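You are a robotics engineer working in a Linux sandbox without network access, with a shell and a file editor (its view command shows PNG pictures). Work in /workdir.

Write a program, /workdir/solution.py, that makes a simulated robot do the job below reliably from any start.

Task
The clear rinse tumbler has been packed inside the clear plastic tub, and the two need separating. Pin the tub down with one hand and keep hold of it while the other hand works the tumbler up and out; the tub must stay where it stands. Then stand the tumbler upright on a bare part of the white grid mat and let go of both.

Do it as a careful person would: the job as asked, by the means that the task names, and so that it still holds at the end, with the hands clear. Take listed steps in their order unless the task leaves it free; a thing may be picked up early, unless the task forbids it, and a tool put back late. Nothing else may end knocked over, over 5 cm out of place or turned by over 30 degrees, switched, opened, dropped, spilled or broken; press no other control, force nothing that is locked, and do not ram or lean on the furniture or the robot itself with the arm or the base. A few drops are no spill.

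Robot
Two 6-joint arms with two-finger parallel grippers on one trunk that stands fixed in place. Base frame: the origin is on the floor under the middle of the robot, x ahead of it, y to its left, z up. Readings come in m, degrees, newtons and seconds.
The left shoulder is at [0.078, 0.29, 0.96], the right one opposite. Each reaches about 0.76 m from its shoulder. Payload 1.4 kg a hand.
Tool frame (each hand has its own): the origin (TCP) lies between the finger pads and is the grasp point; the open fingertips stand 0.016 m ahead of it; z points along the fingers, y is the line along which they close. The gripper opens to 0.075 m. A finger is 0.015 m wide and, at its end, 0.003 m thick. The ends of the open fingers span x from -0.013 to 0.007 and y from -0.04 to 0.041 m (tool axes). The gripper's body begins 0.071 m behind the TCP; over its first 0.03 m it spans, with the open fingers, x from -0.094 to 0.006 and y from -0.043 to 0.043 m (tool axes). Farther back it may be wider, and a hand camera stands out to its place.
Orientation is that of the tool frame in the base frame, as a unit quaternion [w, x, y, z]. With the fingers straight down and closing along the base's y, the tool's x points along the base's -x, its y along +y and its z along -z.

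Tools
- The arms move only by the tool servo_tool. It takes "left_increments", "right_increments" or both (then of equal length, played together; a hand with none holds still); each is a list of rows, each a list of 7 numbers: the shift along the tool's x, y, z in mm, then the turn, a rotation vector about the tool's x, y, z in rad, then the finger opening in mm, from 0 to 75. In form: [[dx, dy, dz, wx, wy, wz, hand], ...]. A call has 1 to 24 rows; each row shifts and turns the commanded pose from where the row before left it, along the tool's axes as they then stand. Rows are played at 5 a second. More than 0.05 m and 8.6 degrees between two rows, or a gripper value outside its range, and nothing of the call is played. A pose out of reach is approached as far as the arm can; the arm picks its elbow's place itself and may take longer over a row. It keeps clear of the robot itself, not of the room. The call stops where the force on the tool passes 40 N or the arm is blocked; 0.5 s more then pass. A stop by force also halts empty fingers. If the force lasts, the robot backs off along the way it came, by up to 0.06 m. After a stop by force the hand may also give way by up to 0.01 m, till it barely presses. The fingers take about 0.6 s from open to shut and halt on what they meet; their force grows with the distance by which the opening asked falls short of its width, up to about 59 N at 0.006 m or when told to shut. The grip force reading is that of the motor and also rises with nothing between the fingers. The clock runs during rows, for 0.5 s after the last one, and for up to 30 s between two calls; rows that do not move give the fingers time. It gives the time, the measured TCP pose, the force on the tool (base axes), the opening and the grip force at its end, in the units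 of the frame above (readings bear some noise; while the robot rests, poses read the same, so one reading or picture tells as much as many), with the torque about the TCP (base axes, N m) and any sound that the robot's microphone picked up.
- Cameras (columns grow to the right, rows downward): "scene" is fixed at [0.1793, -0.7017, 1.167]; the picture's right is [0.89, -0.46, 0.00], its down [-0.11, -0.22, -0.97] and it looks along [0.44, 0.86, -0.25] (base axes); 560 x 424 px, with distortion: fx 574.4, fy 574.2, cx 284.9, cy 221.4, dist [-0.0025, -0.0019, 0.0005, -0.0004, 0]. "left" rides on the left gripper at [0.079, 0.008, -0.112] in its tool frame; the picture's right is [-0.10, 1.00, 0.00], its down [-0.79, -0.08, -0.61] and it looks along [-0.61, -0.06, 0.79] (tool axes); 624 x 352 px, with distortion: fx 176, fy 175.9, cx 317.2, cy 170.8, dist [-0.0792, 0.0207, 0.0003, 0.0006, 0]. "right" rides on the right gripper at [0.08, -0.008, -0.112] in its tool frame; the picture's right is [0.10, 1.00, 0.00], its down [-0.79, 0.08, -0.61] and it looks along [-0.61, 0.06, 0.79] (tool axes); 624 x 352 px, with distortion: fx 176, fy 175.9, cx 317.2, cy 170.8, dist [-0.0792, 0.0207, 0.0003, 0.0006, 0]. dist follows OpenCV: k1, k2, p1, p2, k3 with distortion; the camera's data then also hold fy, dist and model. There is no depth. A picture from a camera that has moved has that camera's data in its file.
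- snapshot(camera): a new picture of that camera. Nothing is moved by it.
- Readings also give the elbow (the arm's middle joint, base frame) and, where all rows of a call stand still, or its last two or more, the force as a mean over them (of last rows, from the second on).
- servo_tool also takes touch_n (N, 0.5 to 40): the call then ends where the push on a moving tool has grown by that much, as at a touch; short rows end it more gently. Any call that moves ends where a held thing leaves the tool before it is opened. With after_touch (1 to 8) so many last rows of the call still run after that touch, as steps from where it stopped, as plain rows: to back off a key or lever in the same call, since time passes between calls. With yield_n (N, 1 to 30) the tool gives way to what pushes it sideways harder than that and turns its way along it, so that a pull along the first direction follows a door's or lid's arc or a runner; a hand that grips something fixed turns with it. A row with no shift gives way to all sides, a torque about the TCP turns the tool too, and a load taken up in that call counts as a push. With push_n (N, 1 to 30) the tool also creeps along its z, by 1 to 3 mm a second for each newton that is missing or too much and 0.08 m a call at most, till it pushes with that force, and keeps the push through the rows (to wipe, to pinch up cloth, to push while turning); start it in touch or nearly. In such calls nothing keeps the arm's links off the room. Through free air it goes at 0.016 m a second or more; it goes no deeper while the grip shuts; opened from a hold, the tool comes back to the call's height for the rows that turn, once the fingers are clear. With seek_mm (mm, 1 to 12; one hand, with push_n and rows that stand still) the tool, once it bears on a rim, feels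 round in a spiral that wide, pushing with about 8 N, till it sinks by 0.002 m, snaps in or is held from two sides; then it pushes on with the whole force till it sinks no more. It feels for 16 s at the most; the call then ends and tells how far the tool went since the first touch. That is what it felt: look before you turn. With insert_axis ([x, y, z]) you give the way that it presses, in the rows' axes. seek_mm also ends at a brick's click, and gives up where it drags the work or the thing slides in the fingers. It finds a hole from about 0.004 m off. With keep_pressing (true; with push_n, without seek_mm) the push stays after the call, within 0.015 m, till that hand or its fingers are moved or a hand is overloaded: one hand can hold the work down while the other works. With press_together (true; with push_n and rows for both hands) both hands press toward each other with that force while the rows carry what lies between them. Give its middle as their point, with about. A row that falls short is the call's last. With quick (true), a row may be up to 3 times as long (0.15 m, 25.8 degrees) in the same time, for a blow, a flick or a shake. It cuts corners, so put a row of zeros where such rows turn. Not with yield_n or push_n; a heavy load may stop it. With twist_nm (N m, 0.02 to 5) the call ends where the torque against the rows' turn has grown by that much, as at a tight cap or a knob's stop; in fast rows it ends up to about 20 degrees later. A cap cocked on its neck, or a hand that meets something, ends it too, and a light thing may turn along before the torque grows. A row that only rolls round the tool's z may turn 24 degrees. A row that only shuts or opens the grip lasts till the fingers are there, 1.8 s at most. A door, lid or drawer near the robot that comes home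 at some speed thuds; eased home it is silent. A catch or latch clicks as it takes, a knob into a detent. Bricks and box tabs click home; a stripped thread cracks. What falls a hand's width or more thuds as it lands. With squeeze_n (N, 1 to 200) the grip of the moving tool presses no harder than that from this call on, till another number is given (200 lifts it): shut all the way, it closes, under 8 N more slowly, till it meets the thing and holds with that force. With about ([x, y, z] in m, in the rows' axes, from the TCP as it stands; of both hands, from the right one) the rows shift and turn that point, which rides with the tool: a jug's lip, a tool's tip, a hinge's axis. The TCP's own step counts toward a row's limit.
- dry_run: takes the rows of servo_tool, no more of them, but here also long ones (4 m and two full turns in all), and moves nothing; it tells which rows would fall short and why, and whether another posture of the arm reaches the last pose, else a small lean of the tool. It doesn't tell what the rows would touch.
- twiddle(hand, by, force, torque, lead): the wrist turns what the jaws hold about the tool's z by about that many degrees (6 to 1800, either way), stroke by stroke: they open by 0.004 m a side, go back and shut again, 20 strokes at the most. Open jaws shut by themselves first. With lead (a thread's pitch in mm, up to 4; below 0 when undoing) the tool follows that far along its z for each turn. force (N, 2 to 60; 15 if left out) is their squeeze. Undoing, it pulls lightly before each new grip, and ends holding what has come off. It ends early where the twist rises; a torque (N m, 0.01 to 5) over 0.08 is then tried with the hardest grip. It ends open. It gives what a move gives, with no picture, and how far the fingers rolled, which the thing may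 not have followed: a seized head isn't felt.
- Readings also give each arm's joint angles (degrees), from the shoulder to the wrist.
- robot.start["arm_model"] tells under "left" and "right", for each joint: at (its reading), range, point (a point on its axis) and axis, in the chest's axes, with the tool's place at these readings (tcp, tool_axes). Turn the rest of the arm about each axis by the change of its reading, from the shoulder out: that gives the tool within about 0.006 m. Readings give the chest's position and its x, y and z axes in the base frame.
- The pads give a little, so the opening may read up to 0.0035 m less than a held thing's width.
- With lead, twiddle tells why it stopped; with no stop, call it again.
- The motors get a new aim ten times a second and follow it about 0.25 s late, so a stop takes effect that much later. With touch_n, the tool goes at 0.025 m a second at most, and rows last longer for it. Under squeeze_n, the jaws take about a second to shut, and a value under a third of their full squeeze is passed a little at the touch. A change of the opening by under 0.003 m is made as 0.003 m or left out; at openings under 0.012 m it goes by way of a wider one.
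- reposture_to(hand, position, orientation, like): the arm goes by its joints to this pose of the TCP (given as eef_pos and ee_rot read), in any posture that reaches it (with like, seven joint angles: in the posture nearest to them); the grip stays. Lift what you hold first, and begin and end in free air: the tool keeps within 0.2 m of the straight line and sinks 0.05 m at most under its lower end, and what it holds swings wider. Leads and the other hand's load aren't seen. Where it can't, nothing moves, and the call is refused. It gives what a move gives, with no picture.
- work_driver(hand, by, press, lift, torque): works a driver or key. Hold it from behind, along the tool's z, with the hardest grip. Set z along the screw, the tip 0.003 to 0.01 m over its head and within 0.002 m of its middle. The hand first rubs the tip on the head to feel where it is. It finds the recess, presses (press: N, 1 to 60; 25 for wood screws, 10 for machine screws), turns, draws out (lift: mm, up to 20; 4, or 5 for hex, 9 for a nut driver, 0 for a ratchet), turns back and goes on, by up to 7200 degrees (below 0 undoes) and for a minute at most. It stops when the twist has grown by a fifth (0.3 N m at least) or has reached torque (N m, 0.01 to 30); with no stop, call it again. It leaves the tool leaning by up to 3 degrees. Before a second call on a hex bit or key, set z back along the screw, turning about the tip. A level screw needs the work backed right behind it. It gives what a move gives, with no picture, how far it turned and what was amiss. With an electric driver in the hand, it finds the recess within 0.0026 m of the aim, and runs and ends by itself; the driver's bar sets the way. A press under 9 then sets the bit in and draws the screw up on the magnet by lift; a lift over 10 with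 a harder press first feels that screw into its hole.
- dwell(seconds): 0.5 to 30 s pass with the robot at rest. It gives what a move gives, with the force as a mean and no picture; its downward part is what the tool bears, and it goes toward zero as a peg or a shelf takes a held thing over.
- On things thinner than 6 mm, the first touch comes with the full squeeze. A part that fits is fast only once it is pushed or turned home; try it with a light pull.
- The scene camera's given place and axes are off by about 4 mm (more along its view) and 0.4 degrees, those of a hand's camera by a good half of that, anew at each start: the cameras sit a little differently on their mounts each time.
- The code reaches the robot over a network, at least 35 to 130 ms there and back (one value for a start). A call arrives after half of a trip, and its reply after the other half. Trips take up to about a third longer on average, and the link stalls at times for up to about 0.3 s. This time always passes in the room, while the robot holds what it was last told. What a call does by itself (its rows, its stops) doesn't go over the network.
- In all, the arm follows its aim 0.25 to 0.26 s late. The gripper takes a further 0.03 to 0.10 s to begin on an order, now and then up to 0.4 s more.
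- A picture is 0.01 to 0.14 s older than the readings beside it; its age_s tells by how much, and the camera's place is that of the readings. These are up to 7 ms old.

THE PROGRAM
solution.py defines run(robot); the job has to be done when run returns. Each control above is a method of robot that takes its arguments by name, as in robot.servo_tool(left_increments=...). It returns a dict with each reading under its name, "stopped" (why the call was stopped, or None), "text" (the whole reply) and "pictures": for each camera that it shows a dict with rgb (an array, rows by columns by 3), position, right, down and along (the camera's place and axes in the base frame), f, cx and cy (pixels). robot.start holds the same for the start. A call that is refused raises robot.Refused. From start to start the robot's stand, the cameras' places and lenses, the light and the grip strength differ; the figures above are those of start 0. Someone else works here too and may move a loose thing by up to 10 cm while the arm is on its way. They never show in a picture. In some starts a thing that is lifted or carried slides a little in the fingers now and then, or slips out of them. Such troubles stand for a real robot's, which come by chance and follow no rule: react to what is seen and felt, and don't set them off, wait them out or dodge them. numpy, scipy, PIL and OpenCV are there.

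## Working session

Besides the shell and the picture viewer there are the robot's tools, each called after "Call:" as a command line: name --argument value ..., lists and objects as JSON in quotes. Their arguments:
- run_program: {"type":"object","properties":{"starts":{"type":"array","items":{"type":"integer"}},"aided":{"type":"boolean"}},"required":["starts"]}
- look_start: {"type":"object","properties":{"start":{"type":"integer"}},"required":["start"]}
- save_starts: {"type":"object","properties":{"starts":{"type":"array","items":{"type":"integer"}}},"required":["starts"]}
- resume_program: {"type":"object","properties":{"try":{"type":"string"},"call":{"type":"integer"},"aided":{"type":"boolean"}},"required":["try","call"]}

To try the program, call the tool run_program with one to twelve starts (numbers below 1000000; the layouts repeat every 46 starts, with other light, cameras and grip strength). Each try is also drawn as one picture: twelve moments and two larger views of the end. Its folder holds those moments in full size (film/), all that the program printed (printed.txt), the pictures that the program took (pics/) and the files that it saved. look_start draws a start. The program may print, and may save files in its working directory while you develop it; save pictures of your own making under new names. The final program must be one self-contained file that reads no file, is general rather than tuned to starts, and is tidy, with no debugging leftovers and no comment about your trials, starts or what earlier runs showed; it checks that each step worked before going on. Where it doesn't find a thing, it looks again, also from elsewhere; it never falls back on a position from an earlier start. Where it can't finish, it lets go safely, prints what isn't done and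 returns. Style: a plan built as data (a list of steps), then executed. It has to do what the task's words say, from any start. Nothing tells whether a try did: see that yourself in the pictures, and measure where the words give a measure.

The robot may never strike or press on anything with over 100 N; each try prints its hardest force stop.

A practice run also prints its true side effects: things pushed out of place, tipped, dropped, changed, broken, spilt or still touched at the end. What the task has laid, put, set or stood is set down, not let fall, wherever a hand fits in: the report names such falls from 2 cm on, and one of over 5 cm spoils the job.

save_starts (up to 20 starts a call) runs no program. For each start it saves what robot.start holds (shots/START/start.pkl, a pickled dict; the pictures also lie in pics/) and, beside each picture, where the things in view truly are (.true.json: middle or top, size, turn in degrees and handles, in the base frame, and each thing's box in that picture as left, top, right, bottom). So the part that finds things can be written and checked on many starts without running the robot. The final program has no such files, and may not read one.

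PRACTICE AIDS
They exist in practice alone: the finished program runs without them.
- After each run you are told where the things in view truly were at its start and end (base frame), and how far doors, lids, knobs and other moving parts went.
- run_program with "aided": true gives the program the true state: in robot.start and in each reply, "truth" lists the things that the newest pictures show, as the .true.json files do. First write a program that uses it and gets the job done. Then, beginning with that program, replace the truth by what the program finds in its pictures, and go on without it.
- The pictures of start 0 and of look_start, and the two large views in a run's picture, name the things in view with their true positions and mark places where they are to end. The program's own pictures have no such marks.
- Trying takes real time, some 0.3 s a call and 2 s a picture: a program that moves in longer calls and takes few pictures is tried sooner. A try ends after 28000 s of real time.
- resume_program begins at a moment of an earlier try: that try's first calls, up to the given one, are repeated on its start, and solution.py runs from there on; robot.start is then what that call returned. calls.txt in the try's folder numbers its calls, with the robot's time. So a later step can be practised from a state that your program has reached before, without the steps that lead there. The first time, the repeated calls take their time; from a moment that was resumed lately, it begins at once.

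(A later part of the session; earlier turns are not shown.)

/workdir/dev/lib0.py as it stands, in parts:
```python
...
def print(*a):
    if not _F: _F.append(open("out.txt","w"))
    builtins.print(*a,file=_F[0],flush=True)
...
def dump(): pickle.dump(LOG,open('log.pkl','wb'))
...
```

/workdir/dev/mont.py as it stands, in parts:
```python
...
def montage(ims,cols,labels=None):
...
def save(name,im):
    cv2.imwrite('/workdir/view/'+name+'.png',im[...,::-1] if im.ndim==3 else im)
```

Call:
run_program --starts '[100,101,102,103,104,105,106,107,108,109]' --aided true

```text
start 100: the program ran to its end; ended at 8 s after 13 calls; force stops 0; side effects: none; picture: runs/007_start100/film.png
truly, at the start (base frame, m): box for scraps middle [0.445, -0.08, 0.79], turned 90.0 degrees; brush glass middle [0.445, -0.055, 0.811], turned 90.0 degrees; grid mat middle [0.654, -0.001, 0.761], turned 90.0 degrees; lid middle [0.37, -0.32, 0.773], turned 90.0 degrees; lid of the pale pink ink cube middle [0.603, 0.21, 0.778], turned 102.0 degrees; pale pink ink cube middle [0.603, 0.21, 0.772], turned 102.0 degrees; lid of the blush ink cube middle [0.646, -0.257, 0.776], turned 60.0 degrees; blush ink cube middle [0.646, -0.257, 0.77], turned 60.0 degrees
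truly, at the end (base frame, m): box for scraps middle [0.445, -0.08, 0.79], turned 90.0 degrees; brush glass middle [0.445, -0.055, 0.811], turned 90.0 degrees; grid mat middle [0.654, -0.001, 0.761], turned 90.0 degrees; lid middle [0.37, -0.32, 0.773], turned 90.0 degrees; lid of the blush ink cube middle [0.646, -0.257, 0.776], turned 60.0 degrees; blush ink cube middle [0.646, -0.257, 0.77], turned 60.0 degrees; sheet of card with two stamped lilies middle [0.686, -0.055, 0.762], its own corners [[0.824, -0.165, 0.762], [0.827, 0.051, 0.762], [0.548, 0.055, 0.762], [0.544, -0.16, 0.762]], 100% lying open; clear case of red inks middle [0.681, -0.276, 0.766], turned 60.0 degrees; lid of the clear case of red inks middle [0.689, -0.281, 0.781], turned to -0.0 degrees (shut 0.0, open 150.0); lid of the pale pink ink cube middle [0.603, 0.21, 0.778], turned 102.0 degrees; oblong acrylic block middle [0.688, 0.102, 0.767], turned 82.0 degrees; pale pink ink cube middle [0.603, 0.21, 0.772], turned 102.0 degrees; lid of the vermilion ink cube middle [0.706, -0.291, 0.776], turned 150.0 degrees; vermilion ink cube middle [0.706, -0.291, 0.77], turned 150.0 degrees; lid of the coral ink cube middle [0.747, -0.239, 0.775], turned -46.0 degrees; coral ink cube middle [0.747, -0.239, 0.768], turned -46.0 degrees
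truly, parts that move: lid of the clear case of red inks turns from 0 (shut) to 150 (open) degrees: -0 at the start, -0 to -0 on the way, -0 at the end

start 101: the program ran to its end; ended at 8 s after 13 calls; force stops 0; side effects: none; picture: runs/007_start101/film.png
truly, at the start (base frame, m): box for scraps middle [0.445, -0.03, 0.79], turned 90.0 degrees; brush glass middle [0.445, -0.005, 0.811], turned 90.0 degrees; grid mat middle [0.654, 0.05, 0.761], turned 90.0 degrees; lid middle [0.37, -0.27, 0.773], turned 90.0 degrees; lid of the pale pink ink cube middle [0.603, 0.26, 0.778], turned 102.0 degrees; pale pink ink cube middle [0.603, 0.26, 0.772], turned 102.0 degrees; lid of the blush ink cube middle [0.646, -0.206, 0.776], turned 60.0 degrees; blush ink cube middle [0.646, -0.206, 0.77], turned 60.0 degrees; sealed pack of lily dies middle [0.613, 0.297, 0.762], turned 86.0 degrees; bar magnet middle [0.492, -0.461, 0.769], turned 90.0 degrees
truly, at the end (base frame, m): box for scraps middle [0.445, -0.03, 0.79], turned 90.0 degrees; brush glass middle [0.445, -0.005, 0.811], turned 90.0 degrees; grid mat middle [0.654, 0.05, 0.761], turned 90.0 degrees; lid middle [0.37, -0.27, 0.773], turned 90.0 degrees; lid of the blush ink cube middle [0.646, -0.206, 0.776], turned 60.0 degrees; blush ink cube middle [0.646, -0.206, 0.77], turned 60.0 degrees; sheet of card with two stamped lilies middle [0.686, -0.004, 0.762], its own corners [[0.824, -0.114, 0.762], [0.827, 0.101, 0.762], [0.548, 0.106, 0.762], [0.544, -0.11, 0.762]], 100% lying open; clear case of red inks middle [0.681, -0.226, 0.766], turned 60.0 degrees; lid of the clear case of red inks middle [0.689, -0.231, 0.781], turned to -0.0 degrees (shut 0.0, open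 150.0); lid of the pale pink ink cube middle [0.603, 0.26, 0.778], turned 102.0 degrees; oblong acrylic block middle [0.688, 0.152, 0.767], turned 83.0 degrees; pale pink ink cube middle [0.603, 0.26, 0.772], turned 102.0 degrees; lid of the vermilion ink cube middle [0.706, -0.241, 0.776], turned 150.0 degrees; vermilion ink cube middle [0.706, -0.241, 0.77], turned 150.0 degrees; lid of the coral ink cube middle [0.747, -0.189, 0.775], turned -46.0 degrees; coral ink cube middle [0.747, -0.189, 0.768], turned -46.0 degrees
truly, parts that move: lid of the clear case of red inks turns from 0 (shut) to 150 (open) degrees: -0 at the start, -0 to -0 on the way, -0 at the end

start 102: the program ran to its end; ended at 8 s after 13 calls; force stops 0; side effects: none; picture: runs/007_start102/film.png
truly, at the start (base frame, m): box for scraps middle [0.495, -0.03, 0.79], turned 90.0 degrees; brush glass middle [0.495, -0.005, 0.811], turned 90.0 degrees; grid mat middle [0.704, 0.05, 0.761], turned 90.0 degrees; lid middle [0.42, -0.27, 0.773], turned 90.0 degrees
truly, at the end (base frame, m): box for scraps middle [0.495, -0.03, 0.79], turned 90.0 degrees; brush glass middle [0.495, -0.005, 0.811], turned 90.0 degrees; grid mat middle [0.704, 0.05, 0.761], turned 90.0 degrees; lid middle [0.42, -0.27, 0.773], turned 90.0 degrees; lid of the blush ink cube middle [0.696, -0.206, 0.776], turned 60.0 degrees; sheet of card with two stamped lilies middle [0.736, -0.004, 0.762], its own corners [[0.874, -0.114, 0.762], [0.877, 0.101, 0.762], [0.598, 0.106, 0.762], [0.594, -0.11, 0.762]], 100% lying open; clear case of red inks middle [0.731, -0.226, 0.766], turned 60.0 degrees; lid of the clear case of red inks middle [0.739, -0.231, 0.781], turned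 to -0.0 degrees (shut 0.0, open 150.0); lid of the pale pink ink cube middle [0.653, 0.26, 0.778], turned 102.0 degrees; oblong acrylic block middle [0.738, 0.152, 0.767], turned 83.0 degrees; pale pink ink cube middle [0.653, 0.26, 0.772], turned 102.0 degrees; lid of the vermilion ink cube middle [0.756, -0.241, 0.776], turned 150.0 degrees; vermilion ink cube middle [0.756, -0.241, 0.77], turned 150.0 degrees; lid of the coral ink cube middle [0.797, -0.189, 0.775], turned -46.0 degrees; coral ink cube middle [0.797, -0.189, 0.768], turned -46.0 degrees; sealed pack of lily dies middle [0.663, 0.297, 0.762], turned 86.0 degrees
truly, parts that move: lid of the clear case of red inks turns from 0 (shut) to 150 (open) degrees: -0 at the start, -0 to -0 on the way, -0 at the end

start 103: the program ran to its end; ended at 7 s after 13 calls; force stops 0; side effects: none; picture: runs/007_start103/film.png
truly, at the start (base frame, m): box for scraps middle [0.395, -0.03, 0.79], turned 90.0 degrees; brush glass middle [0.395, -0.005, 0.811], turned 90.0 degrees; grid mat middle [0.604, 0.05, 0.761], turned 90.0 degrees; lid middle [0.32, -0.27, 0.773], turned 90.0 degrees; lid of the pale pink ink cube middle [0.553, 0.26, 0.778], turned 102.0 degrees; pale pink ink cube middle [0.553, 0.26, 0.772], turned 102.0 degrees; lid of the blush ink cube middle [0.596, -0.206, 0.776], turned 60.0 degrees; blush ink cube middle [0.596, -0.206, 0.77], turned 60.0 degrees; sealed pack of lily dies middle [0.563, 0.297, 0.762], turned 86.0 degrees; oblong acrylic block middle [0.638, 0.152, 0.767], turned 83.0 degrees; bar magnet middle [0.442, -0.461, 0.769], turned 90.0 degrees; lid of the clear case of red inks middle [0.639, -0.231, 0.781], turned to -0.0 degrees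 (shut 0.0, open 150.0); clear case of red inks middle [0.631, -0.226, 0.766], turned 60.0 degrees; solid lily stamp middle [0.604, 0.328, 0.763], turned 22.0 degrees; lid of the vermilion ink cube middle [0.656, -0.241, 0.776], turned 150.0 degrees; clear door of the stamping platform middle [0.475, -0.481, 0.773], turned to -0.3 degrees (shut 0.0, open 170.0)
truly, at the end (base frame, m): box for scraps middle [0.395, -0.03, 0.79], turned 90.0 degrees; brush glass middle [0.395, -0.005, 0.811], turned 90.0 degrees; grid mat middle [0.604, 0.05, 0.761], turned 90.0 degrees; lid middle [0.32, -0.27, 0.773], turned 90.0 degrees; lid of the blush ink cube middle [0.596, -0.206, 0.776], turned 60.0 degrees; blush ink cube middle [0.596, -0.206, 0.77], turned 60.0 degrees; sheet of card with two stamped lilies middle [0.636, -0.004, 0.762], its own corners [[0.774, -0.114, 0.762], [0.777, 0.101, 0.762], [0.498, 0.106, 0.762], [0.494, -0.11, 0.762]], 100% lying open; clear case of red inks middle [0.631, -0.226, 0.766], turned 60.0 degrees; lid of the clear case of red inks middle [0.639, -0.231, 0.781], turned to -0.0 degrees (shut 0.0, open 150.0); lid of the pale pink ink cube middle [0.553, 0.26, 0.778], turned 102.0 degrees; oblong acrylic block middle [0.638, 0.152, 0.767], turned 83.0 degrees; pale pink ink cube middle [0.553, 0.26, 0.772], turned 102.0 degrees; lid of the vermilion ink cube middle [0.656, -0.241, 0.776], turned 150.0 degrees; lid of the coral ink cube middle [0.697, -0.189, 0.775], turned -46.0 degrees; coral ink cube middle [0.697, -0.189, 0.768], turned -46.0 degrees; sealed pack of lily dies middle [0.563, 0.297, 0.762], turned 86.0 degrees
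truly, parts that move: lid of the clear case of red inks turns from 0 (shut) to 150 (open) degrees: -0 at the start, -0 to -0 on the way, -0 at the end; clear door of the stamping platform turns from 0 (shut) to 170 (open) degrees: -0.3 at the start, -0.3 to -0.3 on the way, -0.3 at the end

start 104: the program ran to its end; ended at 9 s after 13 calls; force stops 0; side effects: none; picture: runs/007_start104/film.png
truly, at the start (base frame, m): box for scraps middle [0.445, 0.02, 0.79], turned 90.0 degrees; brush glass middle [0.445, 0.045, 0.811], turned 90.0 degrees; grid mat middle [0.654, 0.099, 0.761], turned 90.0 degrees; lid middle [0.37, -0.22, 0.773], turned 90.0 degrees; lid of the pale pink ink cube middle [0.603, 0.31, 0.778], turned 102.0 degrees; pale pink ink cube middle [0.603, 0.31, 0.772], turned 102.0 degrees
truly, at the end (base frame, m): box for scraps middle [0.445, 0.02, 0.79], turned 90.0 degrees; brush glass middle [0.445, 0.045, 0.811], turned 90.0 degrees; grid mat middle [0.654, 0.099, 0.761], turned 90.0 degrees; lid middle [0.37, -0.22, 0.773], turned 90.0 degrees; lid of the blush ink cube middle [0.646, -0.157, 0.776], turned 60.0 degrees; blush ink cube middle [0.646, -0.157, 0.77], turned 60.0 degrees; sheet of card with two stamped lilies middle [0.686, 0.045, 0.762], its own corners [[0.824, -0.065, 0.762], [0.827, 0.151, 0.762], [0.548, 0.155, 0.762], [0.544, -0.06, 0.762]], 100% lying open; clear case of red inks middle [0.681, -0.176, 0.766], turned 60.0 degrees; lid of the clear case of red inks middle [0.689, -0.181, 0.781], turned to -0.0 degrees (shut 0.0, open 150.0); oblong acrylic block middle [0.688, 0.202, 0.767], turned 82.0 degrees; lid of the pale pink ink cube middle [0.603, 0.31, 0.778], turned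 102.0 degrees; lid of the vermilion ink cube middle [0.706, -0.191, 0.776], turned 150.0 degrees; pale pink ink cube middle [0.603, 0.31, 0.772], turned 102.0 degrees; vermilion ink cube middle [0.706, -0.191, 0.77], turned 150.0 degrees; lid of the coral ink cube middle [0.747, -0.139, 0.775], turned -46.0 degrees; coral ink cube middle [0.747, -0.139, 0.768], turned -46.0 degrees
truly, parts that move: lid of the clear case of red inks turns from 0 (shut) to 150 (open) degrees: -0 at the start, -0 to -0 on the way, -0 at the end

start 105: the program ran to its end; ended at 8 s after 13 calls; force stops 0; side effects: none; picture: runs/007_start105/film.png
truly, at the start (base frame, m): box for scraps middle [0.445, -0.08, 0.79], turned 90.0 degrees; brush glass middle [0.445, -0.055, 0.811], turned 90.0 degrees; grid mat middle [0.654, -0.001, 0.761], turned 90.0 degrees; lid middle [0.37, -0.32, 0.773], turned 90.0 degrees; lid of the blush ink cube middle [0.646, -0.257, 0.776], turned 60.0 degrees; lid of the pale pink ink cube middle [0.603, 0.21, 0.778], turned 102.0 degrees; blush ink cube middle [0.646, -0.257, 0.77], turned 60.0 degrees; pale pink ink cube middle [0.603, 0.21, 0.772], turned 102.0 degrees
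truly, at the end (base frame, m): box for scraps middle [0.445, -0.08, 0.79], turned 90.0 degrees; brush glass middle [0.445, -0.055, 0.811], turned 90.0 degrees; grid mat middle [0.654, -0.001, 0.761], turned 90.0 degrees; lid middle [0.37, -0.32, 0.773], turned 90.0 degrees; lid of the blush ink cube middle [0.646, -0.257, 0.776], turned 60.0 degrees; blush ink cube middle [0.646, -0.257, 0.77], turned 60.0 degrees; sheet of card with two stamped lilies middle [0.686, -0.055, 0.762], its own corners [[0.824, -0.165, 0.762], [0.827, 0.051, 0.762], [0.548, 0.055, 0.762], [0.544, -0.16, 0.762]], 100% lying open; clear case of red inks middle [0.681, -0.276, 0.766], turned 60.0 degrees; lid of the clear case of red inks middle [0.689, -0.281, 0.781], turned to -0.0 degrees (shut 0.0, open 150.0); lid of the pale pink ink cube middle [0.603, 0.21, 0.778], turned 102.0 degrees; oblong acrylic block middle [0.688, 0.102, 0.767], turned 82.0 degrees; pale pink ink cube middle [0.603, 0.21, 0.772], turned 102.0 degrees; lid of the vermilion ink cube middle [0.706, -0.291, 0.776], turned 150.0 degrees; vermilion ink cube middle [0.706, -0.291, 0.77], turned 150.0 degrees; lid of the coral ink cube middle [0.747, -0.239, 0.775], turned -46.0 degrees; coral ink cube middle [0.747, -0.239, 0.768], turned -46.0 degrees
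truly, parts that move: lid of the clear case of red inks turns from 0 (shut) to 150 (open) degrees: -0 at the start, -0 to -0 on the way, -0 at the end

start 106: the program ran to its end; ended at 9 s after 13 calls; force stops 0; side effects: none; picture: runs/007_start106/film.png
truly, at the start (base frame, m): box for scraps middle [0.445, -0.03, 0.79], turned 90.0 degrees; brush glass middle [0.445, -0.005, 0.811], turned 90.0 degrees; grid mat middle [0.654, 0.05, 0.761], turned 90.0 degrees; lid middle [0.37, -0.27, 0.773], turned 90.0 degrees; lid of the pale pink ink cube middle [0.603, 0.26, 0.778], turned 102.0 degrees; pale pink ink cube middle [0.603, 0.26, 0.772], turned 102.0 degrees; sealed pack of lily dies middle [0.613, 0.297, 0.762], turned 86.0 degrees
truly, at the end (base frame, m): box for scraps middle [0.445, -0.03, 0.79], turned 90.0 degrees; brush glass middle [0.445, -0.005, 0.811], turned 90.0 degrees; grid mat middle [0.654, 0.05, 0.761], turned 90.0 degrees; lid middle [0.37, -0.27, 0.773], turned 90.0 degrees; lid of the blush ink cube middle [0.646, -0.206, 0.776], turned 60.0 degrees; blush ink cube middle [0.646, -0.206, 0.77], turned 60.0 degrees; sheet of card with two stamped lilies middle [0.686, -0.004, 0.762], its own corners [[0.824, -0.114, 0.762], [0.827, 0.101, 0.762], [0.548, 0.106, 0.762], [0.544, -0.11, 0.762]], 100% lying open; clear case of red inks middle [0.681, -0.226, 0.766], turned 60.0 degrees; lid of the clear case of red inks middle [0.689, -0.231, 0.781], turned to -0.0 degrees (shut 0.0, open 150.0); lid of the pale pink ink cube middle [0.603, 0.26, 0.778], turned 102.0 degrees; oblong acrylic block middle [0.688, 0.152, 0.767], turned 83.0 degrees; pale pink ink cube middle [0.603, 0.26, 0.772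], turned 102.0 degrees; lid of the vermilion ink cube middle [0.706, -0.241, 0.776], turned 150.0 degrees; vermilion ink cube middle [0.706, -0.241, 0.77], turned 150.0 degrees; lid of the coral ink cube middle [0.747, -0.189, 0.775], turned -46.0 degrees; coral ink cube middle [0.747, -0.189, 0.768], turned -46.0 degrees
truly, parts that move: lid of the clear case of red inks turns from 0 (shut) to 150 (open) degrees: -0 at the start, -0 to -0 on the way, -0 at the end

start 107: the program ran to its end; ended at 8 s after 13 calls; force stops 0; side effects: none; picture: runs/007_start107/film.png
truly, at the start (base frame, m): box for scraps middle [0.495, -0.03, 0.79], turned 90.0 degrees; brush glass middle [0.495, -0.005, 0.811], turned 90.0 degrees; grid mat middle [0.704, 0.049, 0.761], turned 90.0 degrees; lid middle [0.42, -0.27, 0.773], turned 90.0 degrees; lid of the pale pink ink cube middle [0.653, 0.26, 0.778], turned 102.0 degrees; pale pink ink cube middle [0.653, 0.26, 0.772], turned 102.0 degrees
truly, at the end (base frame, m): box for scraps middle [0.495, -0.03, 0.79], turned 90.0 degrees; brush glass middle [0.495, -0.005, 0.811], turned 90.0 degrees; grid mat middle [0.704, 0.049, 0.761], turned 90.0 degrees; lid middle [0.42, -0.27, 0.773], turned 90.0 degrees; lid of the blush ink cube middle [0.696, -0.207, 0.776], turned 60.0 degrees; blush ink cube middle [0.696, -0.207, 0.77], turned 60.0 degrees; sheet of card with two stamped lilies middle [0.736, -0.005, 0.762], its own corners [[0.874, -0.115, 0.762], [0.877, 0.101, 0.762], [0.598, 0.105, 0.762], [0.594, -0.11, 0.762]], 100% lying open; clear case of red inks middle [0.731, -0.226, 0.766], turned 60.0 degrees; lid of the clear case of red inks middle [0.739, -0.231, 0.781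], turned to -0.0 degrees (shut 0.0, open 150.0); lid of the vermilion ink cube middle [0.756, -0.241, 0.776], turned 150.0 degrees; oblong acrylic block middle [0.738, 0.152, 0.767], turned 82.0 degrees; lid of the pale pink ink cube middle [0.653, 0.26, 0.778], turned 102.0 degrees; pale pink ink cube middle [0.653, 0.26, 0.772], turned 102.0 degrees; lid of the coral ink cube middle [0.797, -0.189, 0.775], turned -46.0 degrees; coral ink cube middle [0.797, -0.189, 0.768], turned -46.0 degrees; lid of the ruby ink cube middle [0.785, -0.257, 0.776], turned -120.0 degrees
truly, parts that move: lid of the clear case of red inks turns from 0 (shut) to 150 (open) degrees: -0 at the start, -0 to -0 on the way, -0 at the end

start 108: the program ran to its end; ended at 8 s after 13 calls; force stops 0; side effects: none; picture: runs/007_start108/film.png
truly, at the start (base frame, m): box for scraps middle [0.395, -0.03, 0.79], turned 90.0 degrees; brush glass middle [0.395, -0.005, 0.811], turned 90.0 degrees; grid mat middle [0.604, 0.05, 0.761], turned 90.0 degrees; lid middle [0.32, -0.27, 0.773], turned 90.0 degrees; lid of the pale pink ink cube middle [0.553, 0.26, 0.778], turned 102.0 degrees; pale pink ink cube middle [0.553, 0.26, 0.772], turned 102.0 degrees; lid of the blush ink cube middle [0.596, -0.206, 0.776], turned 60.0 degrees; blush ink cube middle [0.596, -0.206, 0.77], turned 60.0 degrees; sealed pack of lily dies middle [0.563, 0.297, 0.762], turned 86.0 degrees
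truly, at the end (base frame, m): box for scraps middle [0.395, -0.03, 0.79], turned 90.0 degrees; brush glass middle [0.395, -0.005, 0.811], turned 90.0 degrees; grid mat middle [0.604, 0.05, 0.761], turned 90.0 degrees; lid middle [0.32, -0.27, 0.773], turned 90.0 degrees; lid of the blush ink cube middle [0.596, -0.206, 0.776], turned 60.0 degrees; blush ink cube middle [0.596, -0.206, 0.77], turned 60.0 degrees; sheet of card with two stamped lilies middle [0.636, -0.004, 0.762], its own corners [[0.774, -0.114, 0.762], [0.777, 0.101, 0.762], [0.498, 0.106, 0.762], [0.494, -0.11, 0.762]], 100% lying open; clear case of red inks middle [0.631, -0.226, 0.766], turned 60.0 degrees; lid of the clear case of red inks middle [0.639, -0.231, 0.781], turned to -0.0 degrees (shut 0.0, open 150.0); lid of the pale pink ink cube middle [0.553, 0.26, 0.778], turned 102.0 degrees; oblong acrylic block middle [0.638, 0.152, 0.767], turned 83.0 degrees; pale pink ink cube middle [0.553, 0.26, 0.772], turned 102.0 degrees; lid of the vermilion ink cube middle [0.656, -0.241, 0.776], turned 150.0 degrees; vermilion ink cube middle [0.656, -0.241, 0.77], turned 150.0 degrees; lid of the coral ink cube middle [0.697, -0.189, 0.775], turned -46.0 degrees; coral ink cube middle [0.697, -0.189, 0.768], turned -46.0 degrees
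truly, parts that move: lid of the clear case of red inks turns from 0 (shut) to 150 (open) degrees: -0 at the start, -0 to -0 on the way, -0 at the end

start 109: the program ran to its end; ended at 8 s after 13 calls; force stops 0; side effects: none; picture: runs/007_start109/film.png
truly, at the start (base frame, m): box for scraps middle [0.445, 0.02, 0.79], turned 90.0 degrees; brush glass middle [0.445, 0.045, 0.811], turned 90.0 degrees; grid mat middle [0.654, 0.1, 0.761], turned 90.0 degrees; lid middle [0.37, -0.22, 0.773], turned 90.0 degrees; lid of the pale pink ink cube middle [0.603, 0.31, 0.778], turned 102.0 degrees; pale pink ink cube middle [0.603, 0.31, 0.772], turned 102.0 degrees
truly, at the end (base frame, m): box for scraps middle [0.445, 0.02, 0.79], turned 90.0 degrees; brush glass middle [0.445, 0.045, 0.811], turned 90.0 degrees; grid mat middle [0.654, 0.1, 0.761], turned 90.0 degrees; lid middle [0.37, -0.22, 0.773], turned 90.0 degrees; lid of the blush ink cube middle [0.646, -0.156, 0.776], turned 60.0 degrees; blush ink cube middle [0.646, -0.156, 0.77], turned 60.0 degrees; sheet of card with two stamped lilies middle [0.686, 0.046, 0.762], its own corners [[0.824, -0.064, 0.762], [0.827, 0.151, 0.762], [0.548, 0.156, 0.762], [0.544, -0.06, 0.762]], 100% lying open; clear case of red inks middle [0.681, -0.176, 0.766], turned 60.0 degrees; lid of the clear case of red inks middle [0.689, -0.181, 0.781], turned to -0.0 degrees (shut 0.0, open 150.0); lid of the vermilion ink cube middle [0.706, -0.191, 0.776], turned 150.0 degrees; oblong acrylic block middle [0.688, 0.202, 0.767], turned 83.0 degrees; vermilion ink cube middle [0.706, -0.191, 0.77], turned 150.0 degrees; lid of the pale pink ink cube middle [0.603, 0.31, 0.778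], turned 102.0 degrees; pale pink ink cube middle [0.603, 0.31, 0.772], turned 102.0 degrees; lid of the coral ink cube middle [0.747, -0.139, 0.775], turned -46.0 degrees; coral ink cube middle [0.747, -0.139, 0.768], turned -46.0 degrees
truly, parts that move: lid of the clear case of red inks turns from 0 (shut) to 150 (open) degrees: -0 at the start, -0 to -0 on the way, -0 at the end; clear door of the stamping platform turns from 0 (shut) to 170 (open) degrees: -0.3 at the start, -0.3 to -0.3 on the way, -0.3 at the end
```

```bash
cd /workdir; cat > dev/vis.py <<'E'
import cv2, numpy as np
from scipy import ndimage
from scipy.optimize import least_squares
from scipy.spatial.transform import Rotation
UP=np.array([0.,0,1])
TABLE_Z=0.76
RIM_R=0.0385
def turn(v): return Rotation.from_rotvec(v).as_matrix()
def turn_of(R): return Rotation.from_matrix(R).as_rotvec()
def yawed(a): return turn([0,0,a])
class View:
    def __init__(self,p):
        self.rgb=np.ascontiguousarray(p['rgb'])
        self.grey=cv2.cvtColor(self.rgb,cv2.COLOR_RGB2GRAY).astype(np.float32)
        self.log=np.log(self.grey+12)
        self.pos=np.array(p['position'],float)
        self.R=Rotation.from_matrix(np.column_stack([p['right'],p['down'],p['along']])).as_matrix()
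        self.read_pos,self.read_R=self.pos.copy(),self.R.copy()
        self.f=np.array([p['f'],p.get('fy',p['f'])]);self.c=np.array([p['cx'],p['cy']])
        self.dist=np.array(p.get('dist',[0]*5),float)
    def project(self,P):
        P=(np.asarray(P,float)-self.pos)@self.R
        z=np.maximum(P[...,2],1e-3);x=P[...,0]/z;y=P[...,1]/z
        k1,k2,p1,p2,k3=self.dist;r2=np.minimum(x*x+y*y,9);k=1+r2*(k1+r2*(k2+r2*k3))
        return np.stack([x*k+2*p1*x*y+p2*(r2+2*x*x),y*k+p1*(r2+2*y*y)+2*p2*x*y],-1)*self.f+self.c
    def rays(self,uv):
        d=(np.asarray(uv,float)-self.c)/self.f;x,y=d[...,0].copy(),d[...,1].copy()
        k1,k2,p1,p2,k3=self.dist
        for _ in range(12):
            r2=x*x+y*y;k=1+r2*(k1+r2*(k2+r2*k3))
            x,y=(d[...,0]-2*p1*x*y-p2*(r2+2*x*x))/k,(d[...,1]-p1*(r2+2*y*y)-2*p2*x*y)/k
        r=np.stack([x,y,np.ones_like(x)],-1)
        return r/np.linalg.norm(r,axis=-1,keepdims=True)@self.R.T
    def inside(self,uv,m=2):
        h,w=self.grey.shape
        return (uv[...,0]>m)&(uv[...,0]<w-1-m)&(uv[...,1]>m)&(uv[...,1]<h-1-m)
def sample(im,uv):
    return ndimage.map_coordinates(im,[uv[...,1],uv[...,0]],order=1,mode='nearest')
def black_mask(v):
    g=cv2.GaussianBlur(v.grey,(0,0),1.0)
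    dark=(g<0.42*np.percentile(g,75)).astype(np.uint8)
    return cv2.morphologyEx(dark,cv2.MORPH_OPEN,np.ones((4,4),np.uint8))
def segments(v):
    big=cv2.resize(v.grey,None,fx=2,fy=2,interpolation=cv2.INTER_CUBIC)
    big=np.clip(big*(200/np.percentile(big,85)),0,255).astype(np.uint8)
    s=cv2.createLineSegmentDetector(cv2.LSD_REFINE_STD,0.8,0.8,1.0).detect(big)[0]
    s=(s.reshape(-1,2,2)+0.5)/2-0.5
    L=np.linalg.norm(s[:,1]-s[:,0],axis=1)
    near=cv2.dilate(black_mask(v),np.ones((7,7),np.uint8)).astype(np.float32)
    keep=(L>8)&(sample(near,s.mean(1))<0.5)&v.inside(s.mean(1),3)
    return s[keep],L[keep]
def level(v,yaw=0.,dbg=None):
    s,L=segments(v)
    r=v.rays(s);n=np.cross(r[:,0],r[:,1]);n/=np.linalg.norm(n,axis=1)[:,None];m=r.sum(1);m/=np.linalg.norm(m,axis=1)[:,None]
    A=yawed(yaw)
    def off(w):
        D=turn(w).T@A
        return (n@D)/np.maximum(np.sqrt(1-np.minimum((m@D)**2,1)),0.1)
    sig=np.hypot(0.35/L,0.003)
    wt=np.sqrt(L)
    def fit(w):
        for extra in (0.05,0.03,0.015,0.008,0.004,0.002,0.002):
            sg=np.hypot(sig,extra)
            for it in range(2):
                e=off(w);k=np.abs(e).argmin(1);i=np.arange(len(e));e=e[i,k]
                J=np.stack([(off(w+1e-4*np.eye(3)[a])[i,k]-e)/1e-4 for a in range(3)],1)
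                W=1/sg**2/(1+(e/sg/2)**2)**2
                H=(J.T*W)@J+np.eye(3)/0.06**2
                w=w-np.linalg.solve(H,(J.T*W)@e+w/0.06**2)
        return (wt/(1+(e/sg/2)**2)).sum(),w,np.sqrt(np.diag(np.linalg.inv(H))),k,np.abs(e)<2.5*sg
    best=max((fit(np.array(w0,float)) for w0 in [(0,0,0)]+[tuple(0.07*sgn*np.eye(3)[a]) for a in range(3) for sgn in(1,-1)]),key=lambda x:x[0])
    if dbg is not None:
        im=cv2.resize(v.rgb,None,fx=1.5,fy=1.5)
        for q,k,ok in zip(s,best[3],best[4]):
            cv2.line(im,*[tuple(int(t) for t in (p+.5)*1.5) for p in q],[(255,0,0),(0,200,0),(0,0,255)][k] if ok else (255,255,0),1)
        dbg.append(im)
    return best[:3]
E
cat > dev/data.py <<'E'
import pickle,glob,numpy as np
def load(run):
    out=[];last=None
    for tag,r in pickle.load(open(f'/workdir/runs/{run}/log.pkl','rb')):
        if 'left_eef_pos' in r: last=r
        for c,p in r.get('pictures',{}).items():
            out.append(dict(run=run,tag=tag.split(':')[0],cam=c,pic=p,read=last,truth={t['name']:t for t in r.get('truth',[])}))
    return out
def runs(pat): return sorted(p.split('/')[-1] for p in glob.glob('/workdir/runs/'+pat))
E
cat > dev/t1.py <<'E'
import sys,time;sys.path.insert(0,'/workdir/dev')
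from vis import *;from data import *;from mont import *
np.set_printoptions(precision=1,suppress=True,linewidth=200)
dbg=[]
for run in runs('007*')[:5]:
    D=load(run)
    for c in('left','right','scene'):
        o=[]
        for d in D:
            if d['cam']==c:
                v=View(d['pic']);t=time.time();sc,w,sd=level(v,dbg=dbg if run.endswith('101') and c!='scene' and d['tag'] in('survey','lo') else None)
                o.append(f"{d['tag']} {np.degrees(w)} ±{np.degrees(sd).max():.2f}")
        print(run[-3:],c[0],' | '.join(o))
print(time.time()-t)
save('m',montage(dbg,2))
E
python3 dev/t1.py
```

```text
100 l start [ 2.   0.9 -5.1] ±0.20 | survey [ 2.8  1.8 -4.7] ±0.22 | mat [ 3.5 -1.3 -4. ] ±0.24 | hi [ 5.   1.1 -4.1] ±0.20 | lo [ 4.4  1.4 -4.2] ±0.19
100 r start [ 0.7  1.1 -2.7] ±0.18 | survey [ 1.7  1.4 -1.6] ±0.18 | hi [ 1.9 -0.1 -1.1] ±0.17 | lo [ 1.8  0.6 -1.2] ±0.15
100 s start [0.2 0.  0.3] ±0.24 | survey [-0.4  0.1  0.5] ±0.21 | lo [-0.4  0.1  0.5] ±0.23
101 l start [-3.4  2.7  2. ] ±0.19 | survey [-3.6  3.1  0.9] ±0.22 | mat [-3.9 -0.4 -0.3] ±0.21 | hi [-2.8  2.8  0.5] ±0.22 | lo [-3.3  2.9  0.3] ±0.21
101 r start [0.2 0.1 1.3] ±0.16 | survey [-0.2 -0.1  1.7] ±0.16 | hi [-0.3  0.3  1.8] ±0.16 | lo [-0.6 -0.2  1.4] ±0.16
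101 s start [-0.1 -0.6  0. ] ±0.19 | survey [-0.1 -0.2  0.1] ±0.19 | lo [-0.1 -0.3  0.1] ±0.19
102 l start [ 2.4  1.5 -0.4] ±0.20 | survey [ 1.8  2.  -0.5] ±0.19 | mat [ 0.4  1.1 -0.4] ±0.25 | hi [2.7 2.1 0.1] ±0.27 | lo [ 2.5  2.  -0.2] ±0.22
102 r start [ 1.4 -2.6  0.9] ±0.17 | survey [ 0.9 -2.2  1.2] ±0.17 | hi [ 0.9 -2.7  1.5] ±0.17 | lo [ 0.7 -2.9  1.5] ±0.19
102 s start [-0.   0.2 -0.3] ±0.17 | survey [-0.5  0.3 -0.6] ±0.22 | lo [-0.6  0.5 -0.7] ±0.18
103 l start [ 2.1  2.6 -0.6] ±0.17 | survey [ 2.3  2.8 -0.6] ±0.18 | mat [ 1.4 -0.  -0.3] ±0.21 | hi [ 3.4  2.4 -0.7] ±0.20 | lo [ 3.4  2.1 -0.7] ±0.18
103 r start [-0.8  2.1  2.9] ±0.19 | survey [-1.4  2.2  3.6] ±0.19 | hi [-2.3  1.5  3.1] ±0.16 | lo [-2.3  1.6  3.3] ±0.16
103 s start [0.3 0.2 0.3] ±0.15 | survey [0.2 0.3 0.3] ±0.14 | lo [0.2 0.2 0.3] ±0.14
104 l start [ 0.7 -1.8  1.1] ±0.15 | survey [ 0.2 -1.8  1.7] ±0.15 | mat [-0.1 -3.8  1.8] ±0.19 | hi [-0.2 -1.6  1.6] ±0.20 | lo [-0.  -1.8  1.7] ±0.17
104 r start [ 1.2 -1.4 -1.4] ±0.18 | survey [ 1.9 -1.8 -0.4] ±0.16 | hi [ 1.6 -1.6 -0.9] ±0.16 | lo [ 1.5 -1.8 -1. ] ±0.18
104 s start [ 0.5 -0.1 -0.4] ±0.15 | survey [ 0.5  0.  -0.3] ±0.17 | lo [ 0.4  0.2 -0.3] ±0.17
0.09395766258239746
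```

View /workdir/view/m.png

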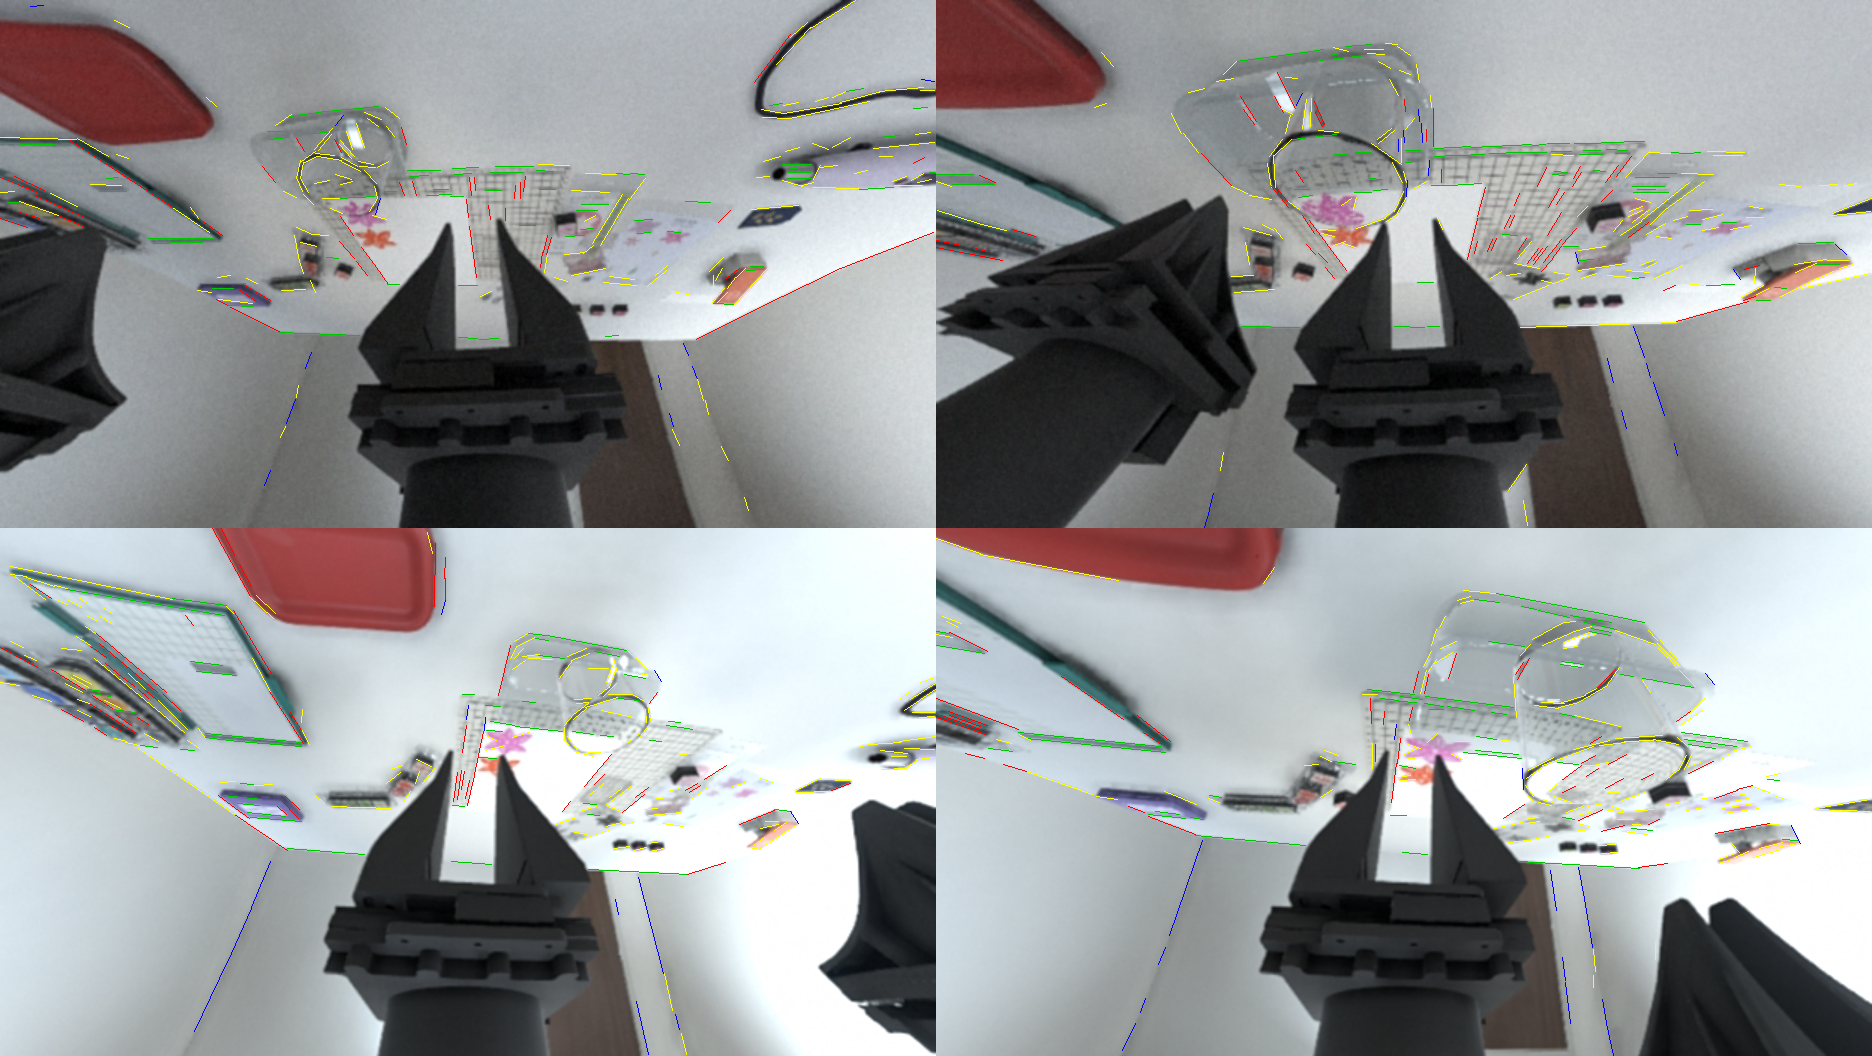

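```bash
cd /workdir; cat >> dev/vis.py <<'E'
def correct(v,w,tcp):
    Q=turn(w);v.R=Q@v.read_R;v.pos=tcp+Q@(v.read_pos-tcp)
def plan_view(v,image,z,box,res):
    xs,ys=np.arange(box[0],box[1],res),np.arange(box[2],box[3],res)
    X,Y=np.meshgrid(xs,ys,indexing='ij')
    uv=v.project(np.stack([X,Y,np.full_like(X,z)],-1)).astype(np.float32)
    return cv2.remap(image,uv[...,0],uv[...,1],cv2.INTER_LINEAR),v.inside(uv),xs,ys
def ring(c,r,n=72,R=np.eye(3)):
    a=np.arange(n)*2*np.pi/n
    return np.asarray(c)[...,None,:]+r*np.stack([np.cos(a),np.sin(a),0*a],1)@R.T
def normals(uv):
    t=np.roll(uv,-1,-2)-np.roll(uv,1,-2)
    return np.stack([t[...,1],-t[...,0]],-1)/np.maximum(np.linalg.norm(t,axis=-1,keepdims=True),1e-9)
def dark_line(g,uv,nrm,half):
    mid=sample(g,uv)
    return np.minimum(sample(g,uv+half*nrm),sample(g,uv-half*nrm))-mid
def rim_score(v,g,centres,r,n=32,slack=(0,)):
    uv=v.project(ring(centres,r,n));nrm=normals(uv)
    d=np.max([dark_line(g,uv+s*nrm,nrm,2.8) for s in slack],0)
    return (np.clip(d/0.2,-0.2,1)*v.inside(uv)).mean(-1)
def trace_rim(v,g,c,r,reach,R=np.eye(3)):
    uv=v.project(ring(c,r,96,R));nrm=normals(uv);s=np.arange(-reach,reach+0.01,0.25)
    P=uv[:,None]+s[None,:,None]*nrm[:,None]
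    N=nrm[:,None]
    d=0.5*(sample(g,P+2.5*N)+sample(g,P-2.5*N))-sample(g,P)
    d2=dark_line(g,P,N,2.8)
    k=(d+d2).argmax(1);i=np.arange(len(uv))
    ok=(d2[i,k]>0.06)&(k>0)&(k<len(s)-1)&v.inside(uv)
    return P[i,k],nrm,ok,d2[i,k]
def fit_rim(v,c,r=RIM_R,tilt=False):
    g=cv2.GaussianBlur(v.log,(0,0),0.7)
    x=np.r_[c,0,0]
    for reach in(4,2.5,1.5):
        P,nrm,ok,d=trace_rim(v,g,x[:3],r,reach,turn([*x[3:],0]))
        if ok.sum()<15: return None
        wt=np.clip(d/0.25,0,1)*ok
        f=lambda x:np.r_[((v.project(ring(x[:3],r,96,turn([*x[3:],0])))-P)*nrm).sum(1)*wt,x[3:]*(1 if tilt else 1e3)]
        x=least_squares(f,x,loss='cauchy',f_scale=0.4,x_scale=[1e-3]*3+[1e-2]*2).x
    e=np.abs(f(x)[:96])/np.maximum(wt,1e-6)
    return x,np.mean(ok&(e<0.8))
def find_rim(v,z,box,r=RIM_R):
    g=cv2.GaussianBlur(v.log,(0,0),0.9)
    lines=np.clip((cv2.morphologyEx(g,cv2.MORPH_CLOSE,cv2.getStructuringElement(cv2.MORPH_ELLIPSE,(7,7)))-g)/0.2,0,1)
    res=0.002;seeds=[]
    k=np.hypot(*np.meshgrid(*[np.arange(-26,27)*res]*2))-r
    band=np.exp(-0.5*(k/0.002)**2);side=np.exp(-0.5*((np.abs(k)-0.007)/0.002)**2)
    kernel=(band/band.sum()-0.6*side/side.sum()).astype(np.float32)
    for dz in(-0.012,0,0.012):
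        top,seen,xs,ys=plan_view(v,lines,z+dz,[box[0]-r,box[1]+r,box[2]-r,box[3]+r],res)
        s=cv2.filter2D(top*seen,-1,kernel,borderType=cv2.BORDER_CONSTANT)
        i,j=np.nonzero((s==cv2.dilate(s,np.ones((7,7))))&(s>0.05))
        o=np.argsort(-s[i,j])[:8]
        seeds+=[(xs[a],ys[b],z+dz) for a,b in zip(i[o],j[o])]
    if not seeds: return None
    seeds=np.array(seeds);sc=rim_score(v,g,seeds,r,48,(-1.5,0,1.5))
    fits=[f for f in(fit_rim(v,seeds[k]) for k in np.argsort(-sc)[:4]) if f is not None and abs(f[0][2]-z)<0.03]
    if not fits: return None
    out=[(float(rim_score(v,g,f[0][:3],r,96)),f[1],f[0][:3]) for f in fits]
    return max(out,key=lambda t:t[0])
E
cat > dev/t2.py <<'E'
import sys,time;sys.path.insert(0,'/workdir/dev')
from vis import *;from data import *;from mont import *
np.set_printoptions(precision=1,suppress=True,linewidth=200,sign=' ')
E={};cache=[]
for run in runs('007*'):
    D=load(run);g=np.array(D[0]['truth']['brush glass']['centre']);g[2]=0.857
    for c in('left','right'):
        o=[]
        for d in D:
            if d['cam']==c:
                v=View(d['pic']);sc,w,sd=level(v);correct(v,w,np.array(d['read'][c+'_eef_pos']))
                t=time.time();f=find_rim(v,0.857,[0.25,0.7,-0.3,0.3])
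                cache.append((run,c,d['tag'],w,f))
                if f is None: o.append(d['tag']+' none');continue
                e=(f[2]-g)*1000;tl=fit_rim(v,f[2],tilt=True)
                o.append(f"{d['tag'][:3]} {f[0]:.2f} {f[1]:.2f} {np.round(e).astype(int)}")
                if f[0]>0.4:E.setdefault((c,d['tag']),[]).append(np.r_[e,np.degrees(tl[0][3:])])
        print(run[-3:],c[0],' | '.join(o))
print(time.time()-t)
for k,e in E.items(): print(k,len(e),np.median(e,0),np.std(e,0))
pickle.dump(cache,open('/workdir/dev/c007.pkl','wb'))
E
python3 dev/t2.py
```

```text
100 l sta 0.57 0.59 [-105  384  -13] | sur 0.56 0.71 [-1 -5  2] | mat 0.27 0.39 [ 297 -336   -4] | hi 0.83 0.89 [-2 -8  1] | lo 0.66 0.71 [ -3 -10   1]
100 r sta 0.57 0.59 [-94 333 -10] | sur 0.85 0.94 [ 1  1  4] | hi 0.73 0.65 [ 3 -2  5] | lo 0.45 0.48 [ 2 -2  4]
101 l sta 0.31 0.34 [  77 -329  -30] | sur 0.73 0.84 [-1 -2  4] | mat 0.23 0.35 [ 293 -335   -8] | hi 0.84 0.88 [-1 -5  7] | lo 0.70 0.70 [-1 -6  7]
101 r sta 0.59 0.60 [-95 328  -8] | sur 0.74 0.86 [ 0  0  5] | hi 0.77 0.86 [-2  3  4] | lo 0.42 0.48 [-5  2  5]
102 l sta 0.30 0.28 [  43 -332  -18] | sur 0.65 0.77 [ 4 -6  1] | mat 0.18 0.25 [171 -95  -9] | hi 0.85 0.79 [ 4 -8  3] | lo 0.71 0.76 [ 3 -9  3]
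102 r sta 0.59 0.58 [-105  322   -7] | sur 0.68 0.82 [ 1 -7 -1] | hi 0.82 0.88 [ 1 -7 -1] | lo 0.49 0.51 [ 1 -6 -2]
103 l sta 0.50 0.62 [-3 -5  4] | sur 0.80 0.92 [ 1 -3  8] | mat 0.29 0.38 [ 340 -403  -17] | hi 0.83 0.88 [ -4 -10  10] | lo 0.75 0.75 [ -4 -10  10]
103 r sta 0.57 0.59 [-86 329  -7] | sur 0.80 0.91 [-5  5  5] | hi 0.73 0.69 [-6  7  6] | lo 0.11 0.23 [ 161  115   13]
104 l sta 0.28 0.32 [  59 -322  -13] | sur 0.85 0.90 [-3  3  2] | mat 0.27 0.39 [ 322 -385  -25] | hi 0.90 0.74 [-3  3  2] | lo 0.78 0.83 [-3  3  1]
104 r sta 0.59 0.59 [-102  322  -10] | sur 0.77 0.86 [ 2 -4 -1] | hi 0.80 0.82 [ 3 -2 -1] | lo 0.54 0.60 [ 3 -1 -2]
105 l sta 0.58 0.56 [-103  386  -11] | sur 0.74 0.85 [ 6 -1  0] | mat 0.24 0.35 [ 259 -268   12] | hi 0.88 0.92 [ 4 -6  2] | lo 0.73 0.76 [ 5 -5  1]
105 r sta 0.38 0.55 [ 0 -1 -3] | sur 0.93 0.99 [-2 -2  3] | hi 0.84 0.79 [-2 -2  4] | lo 0.52 0.58 [-2 -1  3]
106 l sta 0.25 0.30 [ -25 -333  -20] | sur 0.75 0.92 [ 1 -4  3] | mat 0.26 0.35 [ 282 -308   -1] | hi 0.90 0.92 [-1 -8  6] | lo 0.76 0.76 [ -2 -10   6]
106 r sta 0.58 0.59 [-106  344   -8] | sur 0.86 0.95 [-1  6  5] | hi 0.76 0.76 [-3  8  7] | lo 0.41 0.43 [-3  9  7]
107 l sta 0.26 0.32 [   7 -261   17] | sur 0.57 0.74 [ 2  5 -6] | mat 0.29 0.43 [ 224 -212    3] | hi 0.86 0.86 [ 5  6 -7] | lo 0.76 0.80 [ 5  6 -8]
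107 r sta 0.61 0.62 [-116  336   -8] | sur 0.72 0.88 [ 3  2  1] | hi 0.82 0.89 [ 4  1  1] | lo 0.54 0.56 [ 4  2  2]
108 l start none | sur 0.73 0.89 [ 8 -2 -1] | mat 0.32 0.46 [ 361 -441  -29] | hi 0.77 0.85 [ 5 -4  2] | lo 0.73 0.75 [ 3 -5  1]
108 r sta 0.58 0.59 [-92 338 -11] | sur 0.91 0.95 [ 2 -3  0] | hi 0.81 0.76 [ 1 -1 -1] | lo 0.51 0.51 [ 1 -1 -2]
109 l sta 0.45 0.46 [  7  -1 -10] | sur 0.82 0.88 [ 4  4 -3] | mat 0.25 0.35 [ 298 -334  -13] | hi 0.87 0.91 [ 3  2 -3] | lo 0.75 0.80 [ 3  1 -3]
109 r sta 0.22 0.29 [ -34 -384  -23] | sur 0.77 0.84 [-4  1  4] | hi 0.86 0.78 [-6  2  4] | lo 0.56 0.56 [-6  3  2]
0.21078777313232422
('left', 'start') 4 [-53.1 191.7 -10.2   3.8   5.4] [  53.   194.1    6.5    5.2    2.8]
('left', 'survey') 10 [ 1.6 -1.8  1.1 -0.3 -0.7] [ 3.3  3.7  3.7  0.4  0.6]
('left', 'hi') 10 [ 0.9 -5.5  2.2 -0.2 -1.3] [ 3.4  5.3  4.6  0.4  0.3]
('left', 'lo') 10 [ 0.7 -5.8  1.4 -0.  -1.1] [ 3.5  5.6  4.7  0.2  0.3]
('right', 'start') 8 [-98.4 330.7  -8.    5.7   3.9] [ 8.9  7.2  1.4  0.8  1. ]
('right', 'survey') 10 [ 0.5  0.4  3.1  0.7 -0.7] [ 2.5  3.8  2.3  0.5  0.3]
('right', 'hi') 10 [-0.6 -0.2  4.   0.8 -1.1] [ 3.4  4.4  2.8  0.2  0.4]
('right', 'lo') 9 [ 0.6 -0.6  2.3  0.5 -0.6] [ 3.3  3.9  3.   0.2  0.3]
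```

```bash
cd /workdir; cat > dev/t3.py <<'E'
import sys,time;sys.path.insert(0,'/workdir/dev')
from vis import *;from data import *;from mont import *
C={(r,c,t):(w,f) for r,c,t,w,f in pickle.load(open('/workdir/dev/c007.pkl','rb'))}
Z=[0.761,0.767,0.775,0.805,0.813,0.820];acc={z:[] for z in Z};res=0.0004
for run in runs('007*'):
    D=load(run);g=np.array(D[0]['truth']['brush glass']['centre']);g[2]=0.857;t=D[0]['truth']['box for scraps']['centre']
    for d in D:
        if d['cam']=='scene' or d['tag'] in('start','mat'):continue
        w,f=C[run,d['cam'],d['tag']]
        if f[0]<0.4:continue
        v=View(d['pic']);correct(v,w,np.array(d['read'][d['cam']+'_eef_pos']));v.pos+=g-f[2]
        for z in Z:
            top=plan_view(v,cv2.GaussianBlur(v.log,(0,0),0.6),z,[t[0]-0.07,t[0]+0.06999,t[1]-0.11,t[1]+0.10999],res)[0]
            top=cv2.GaussianBlur(top,(0,0),1.2)
            acc[z].append(np.minimum(np.hypot(cv2.Sobel(top,5,1,0),cv2.Sobel(top,5,0,1)),0.12))
ims=[]
for z in Z:
    m=np.mean(acc[z],0);m=np.clip(m/0.1*255,0,255).astype(np.uint8);im=np.dstack([m]*3)
    for x in(-.045,-.035,.035,.045):
        for y in np.arange(-0.1,0.1,0.01): cv2.circle(im,(int((y+0.11)/res),int((x+0.07)/res)),1,(255,0,0),-1)
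    for y in(-.081,-.07,.07,.081):
        for x in np.arange(-0.06,0.061,0.01): cv2.circle(im,(int((y+0.11)/res),int((x+0.07)/res)),1,(0,255,0),-1)
    ims.append(im)
save('m',montage(ims,3,Z))
E
python3 dev/t3.py
```

```text
(no output)
```

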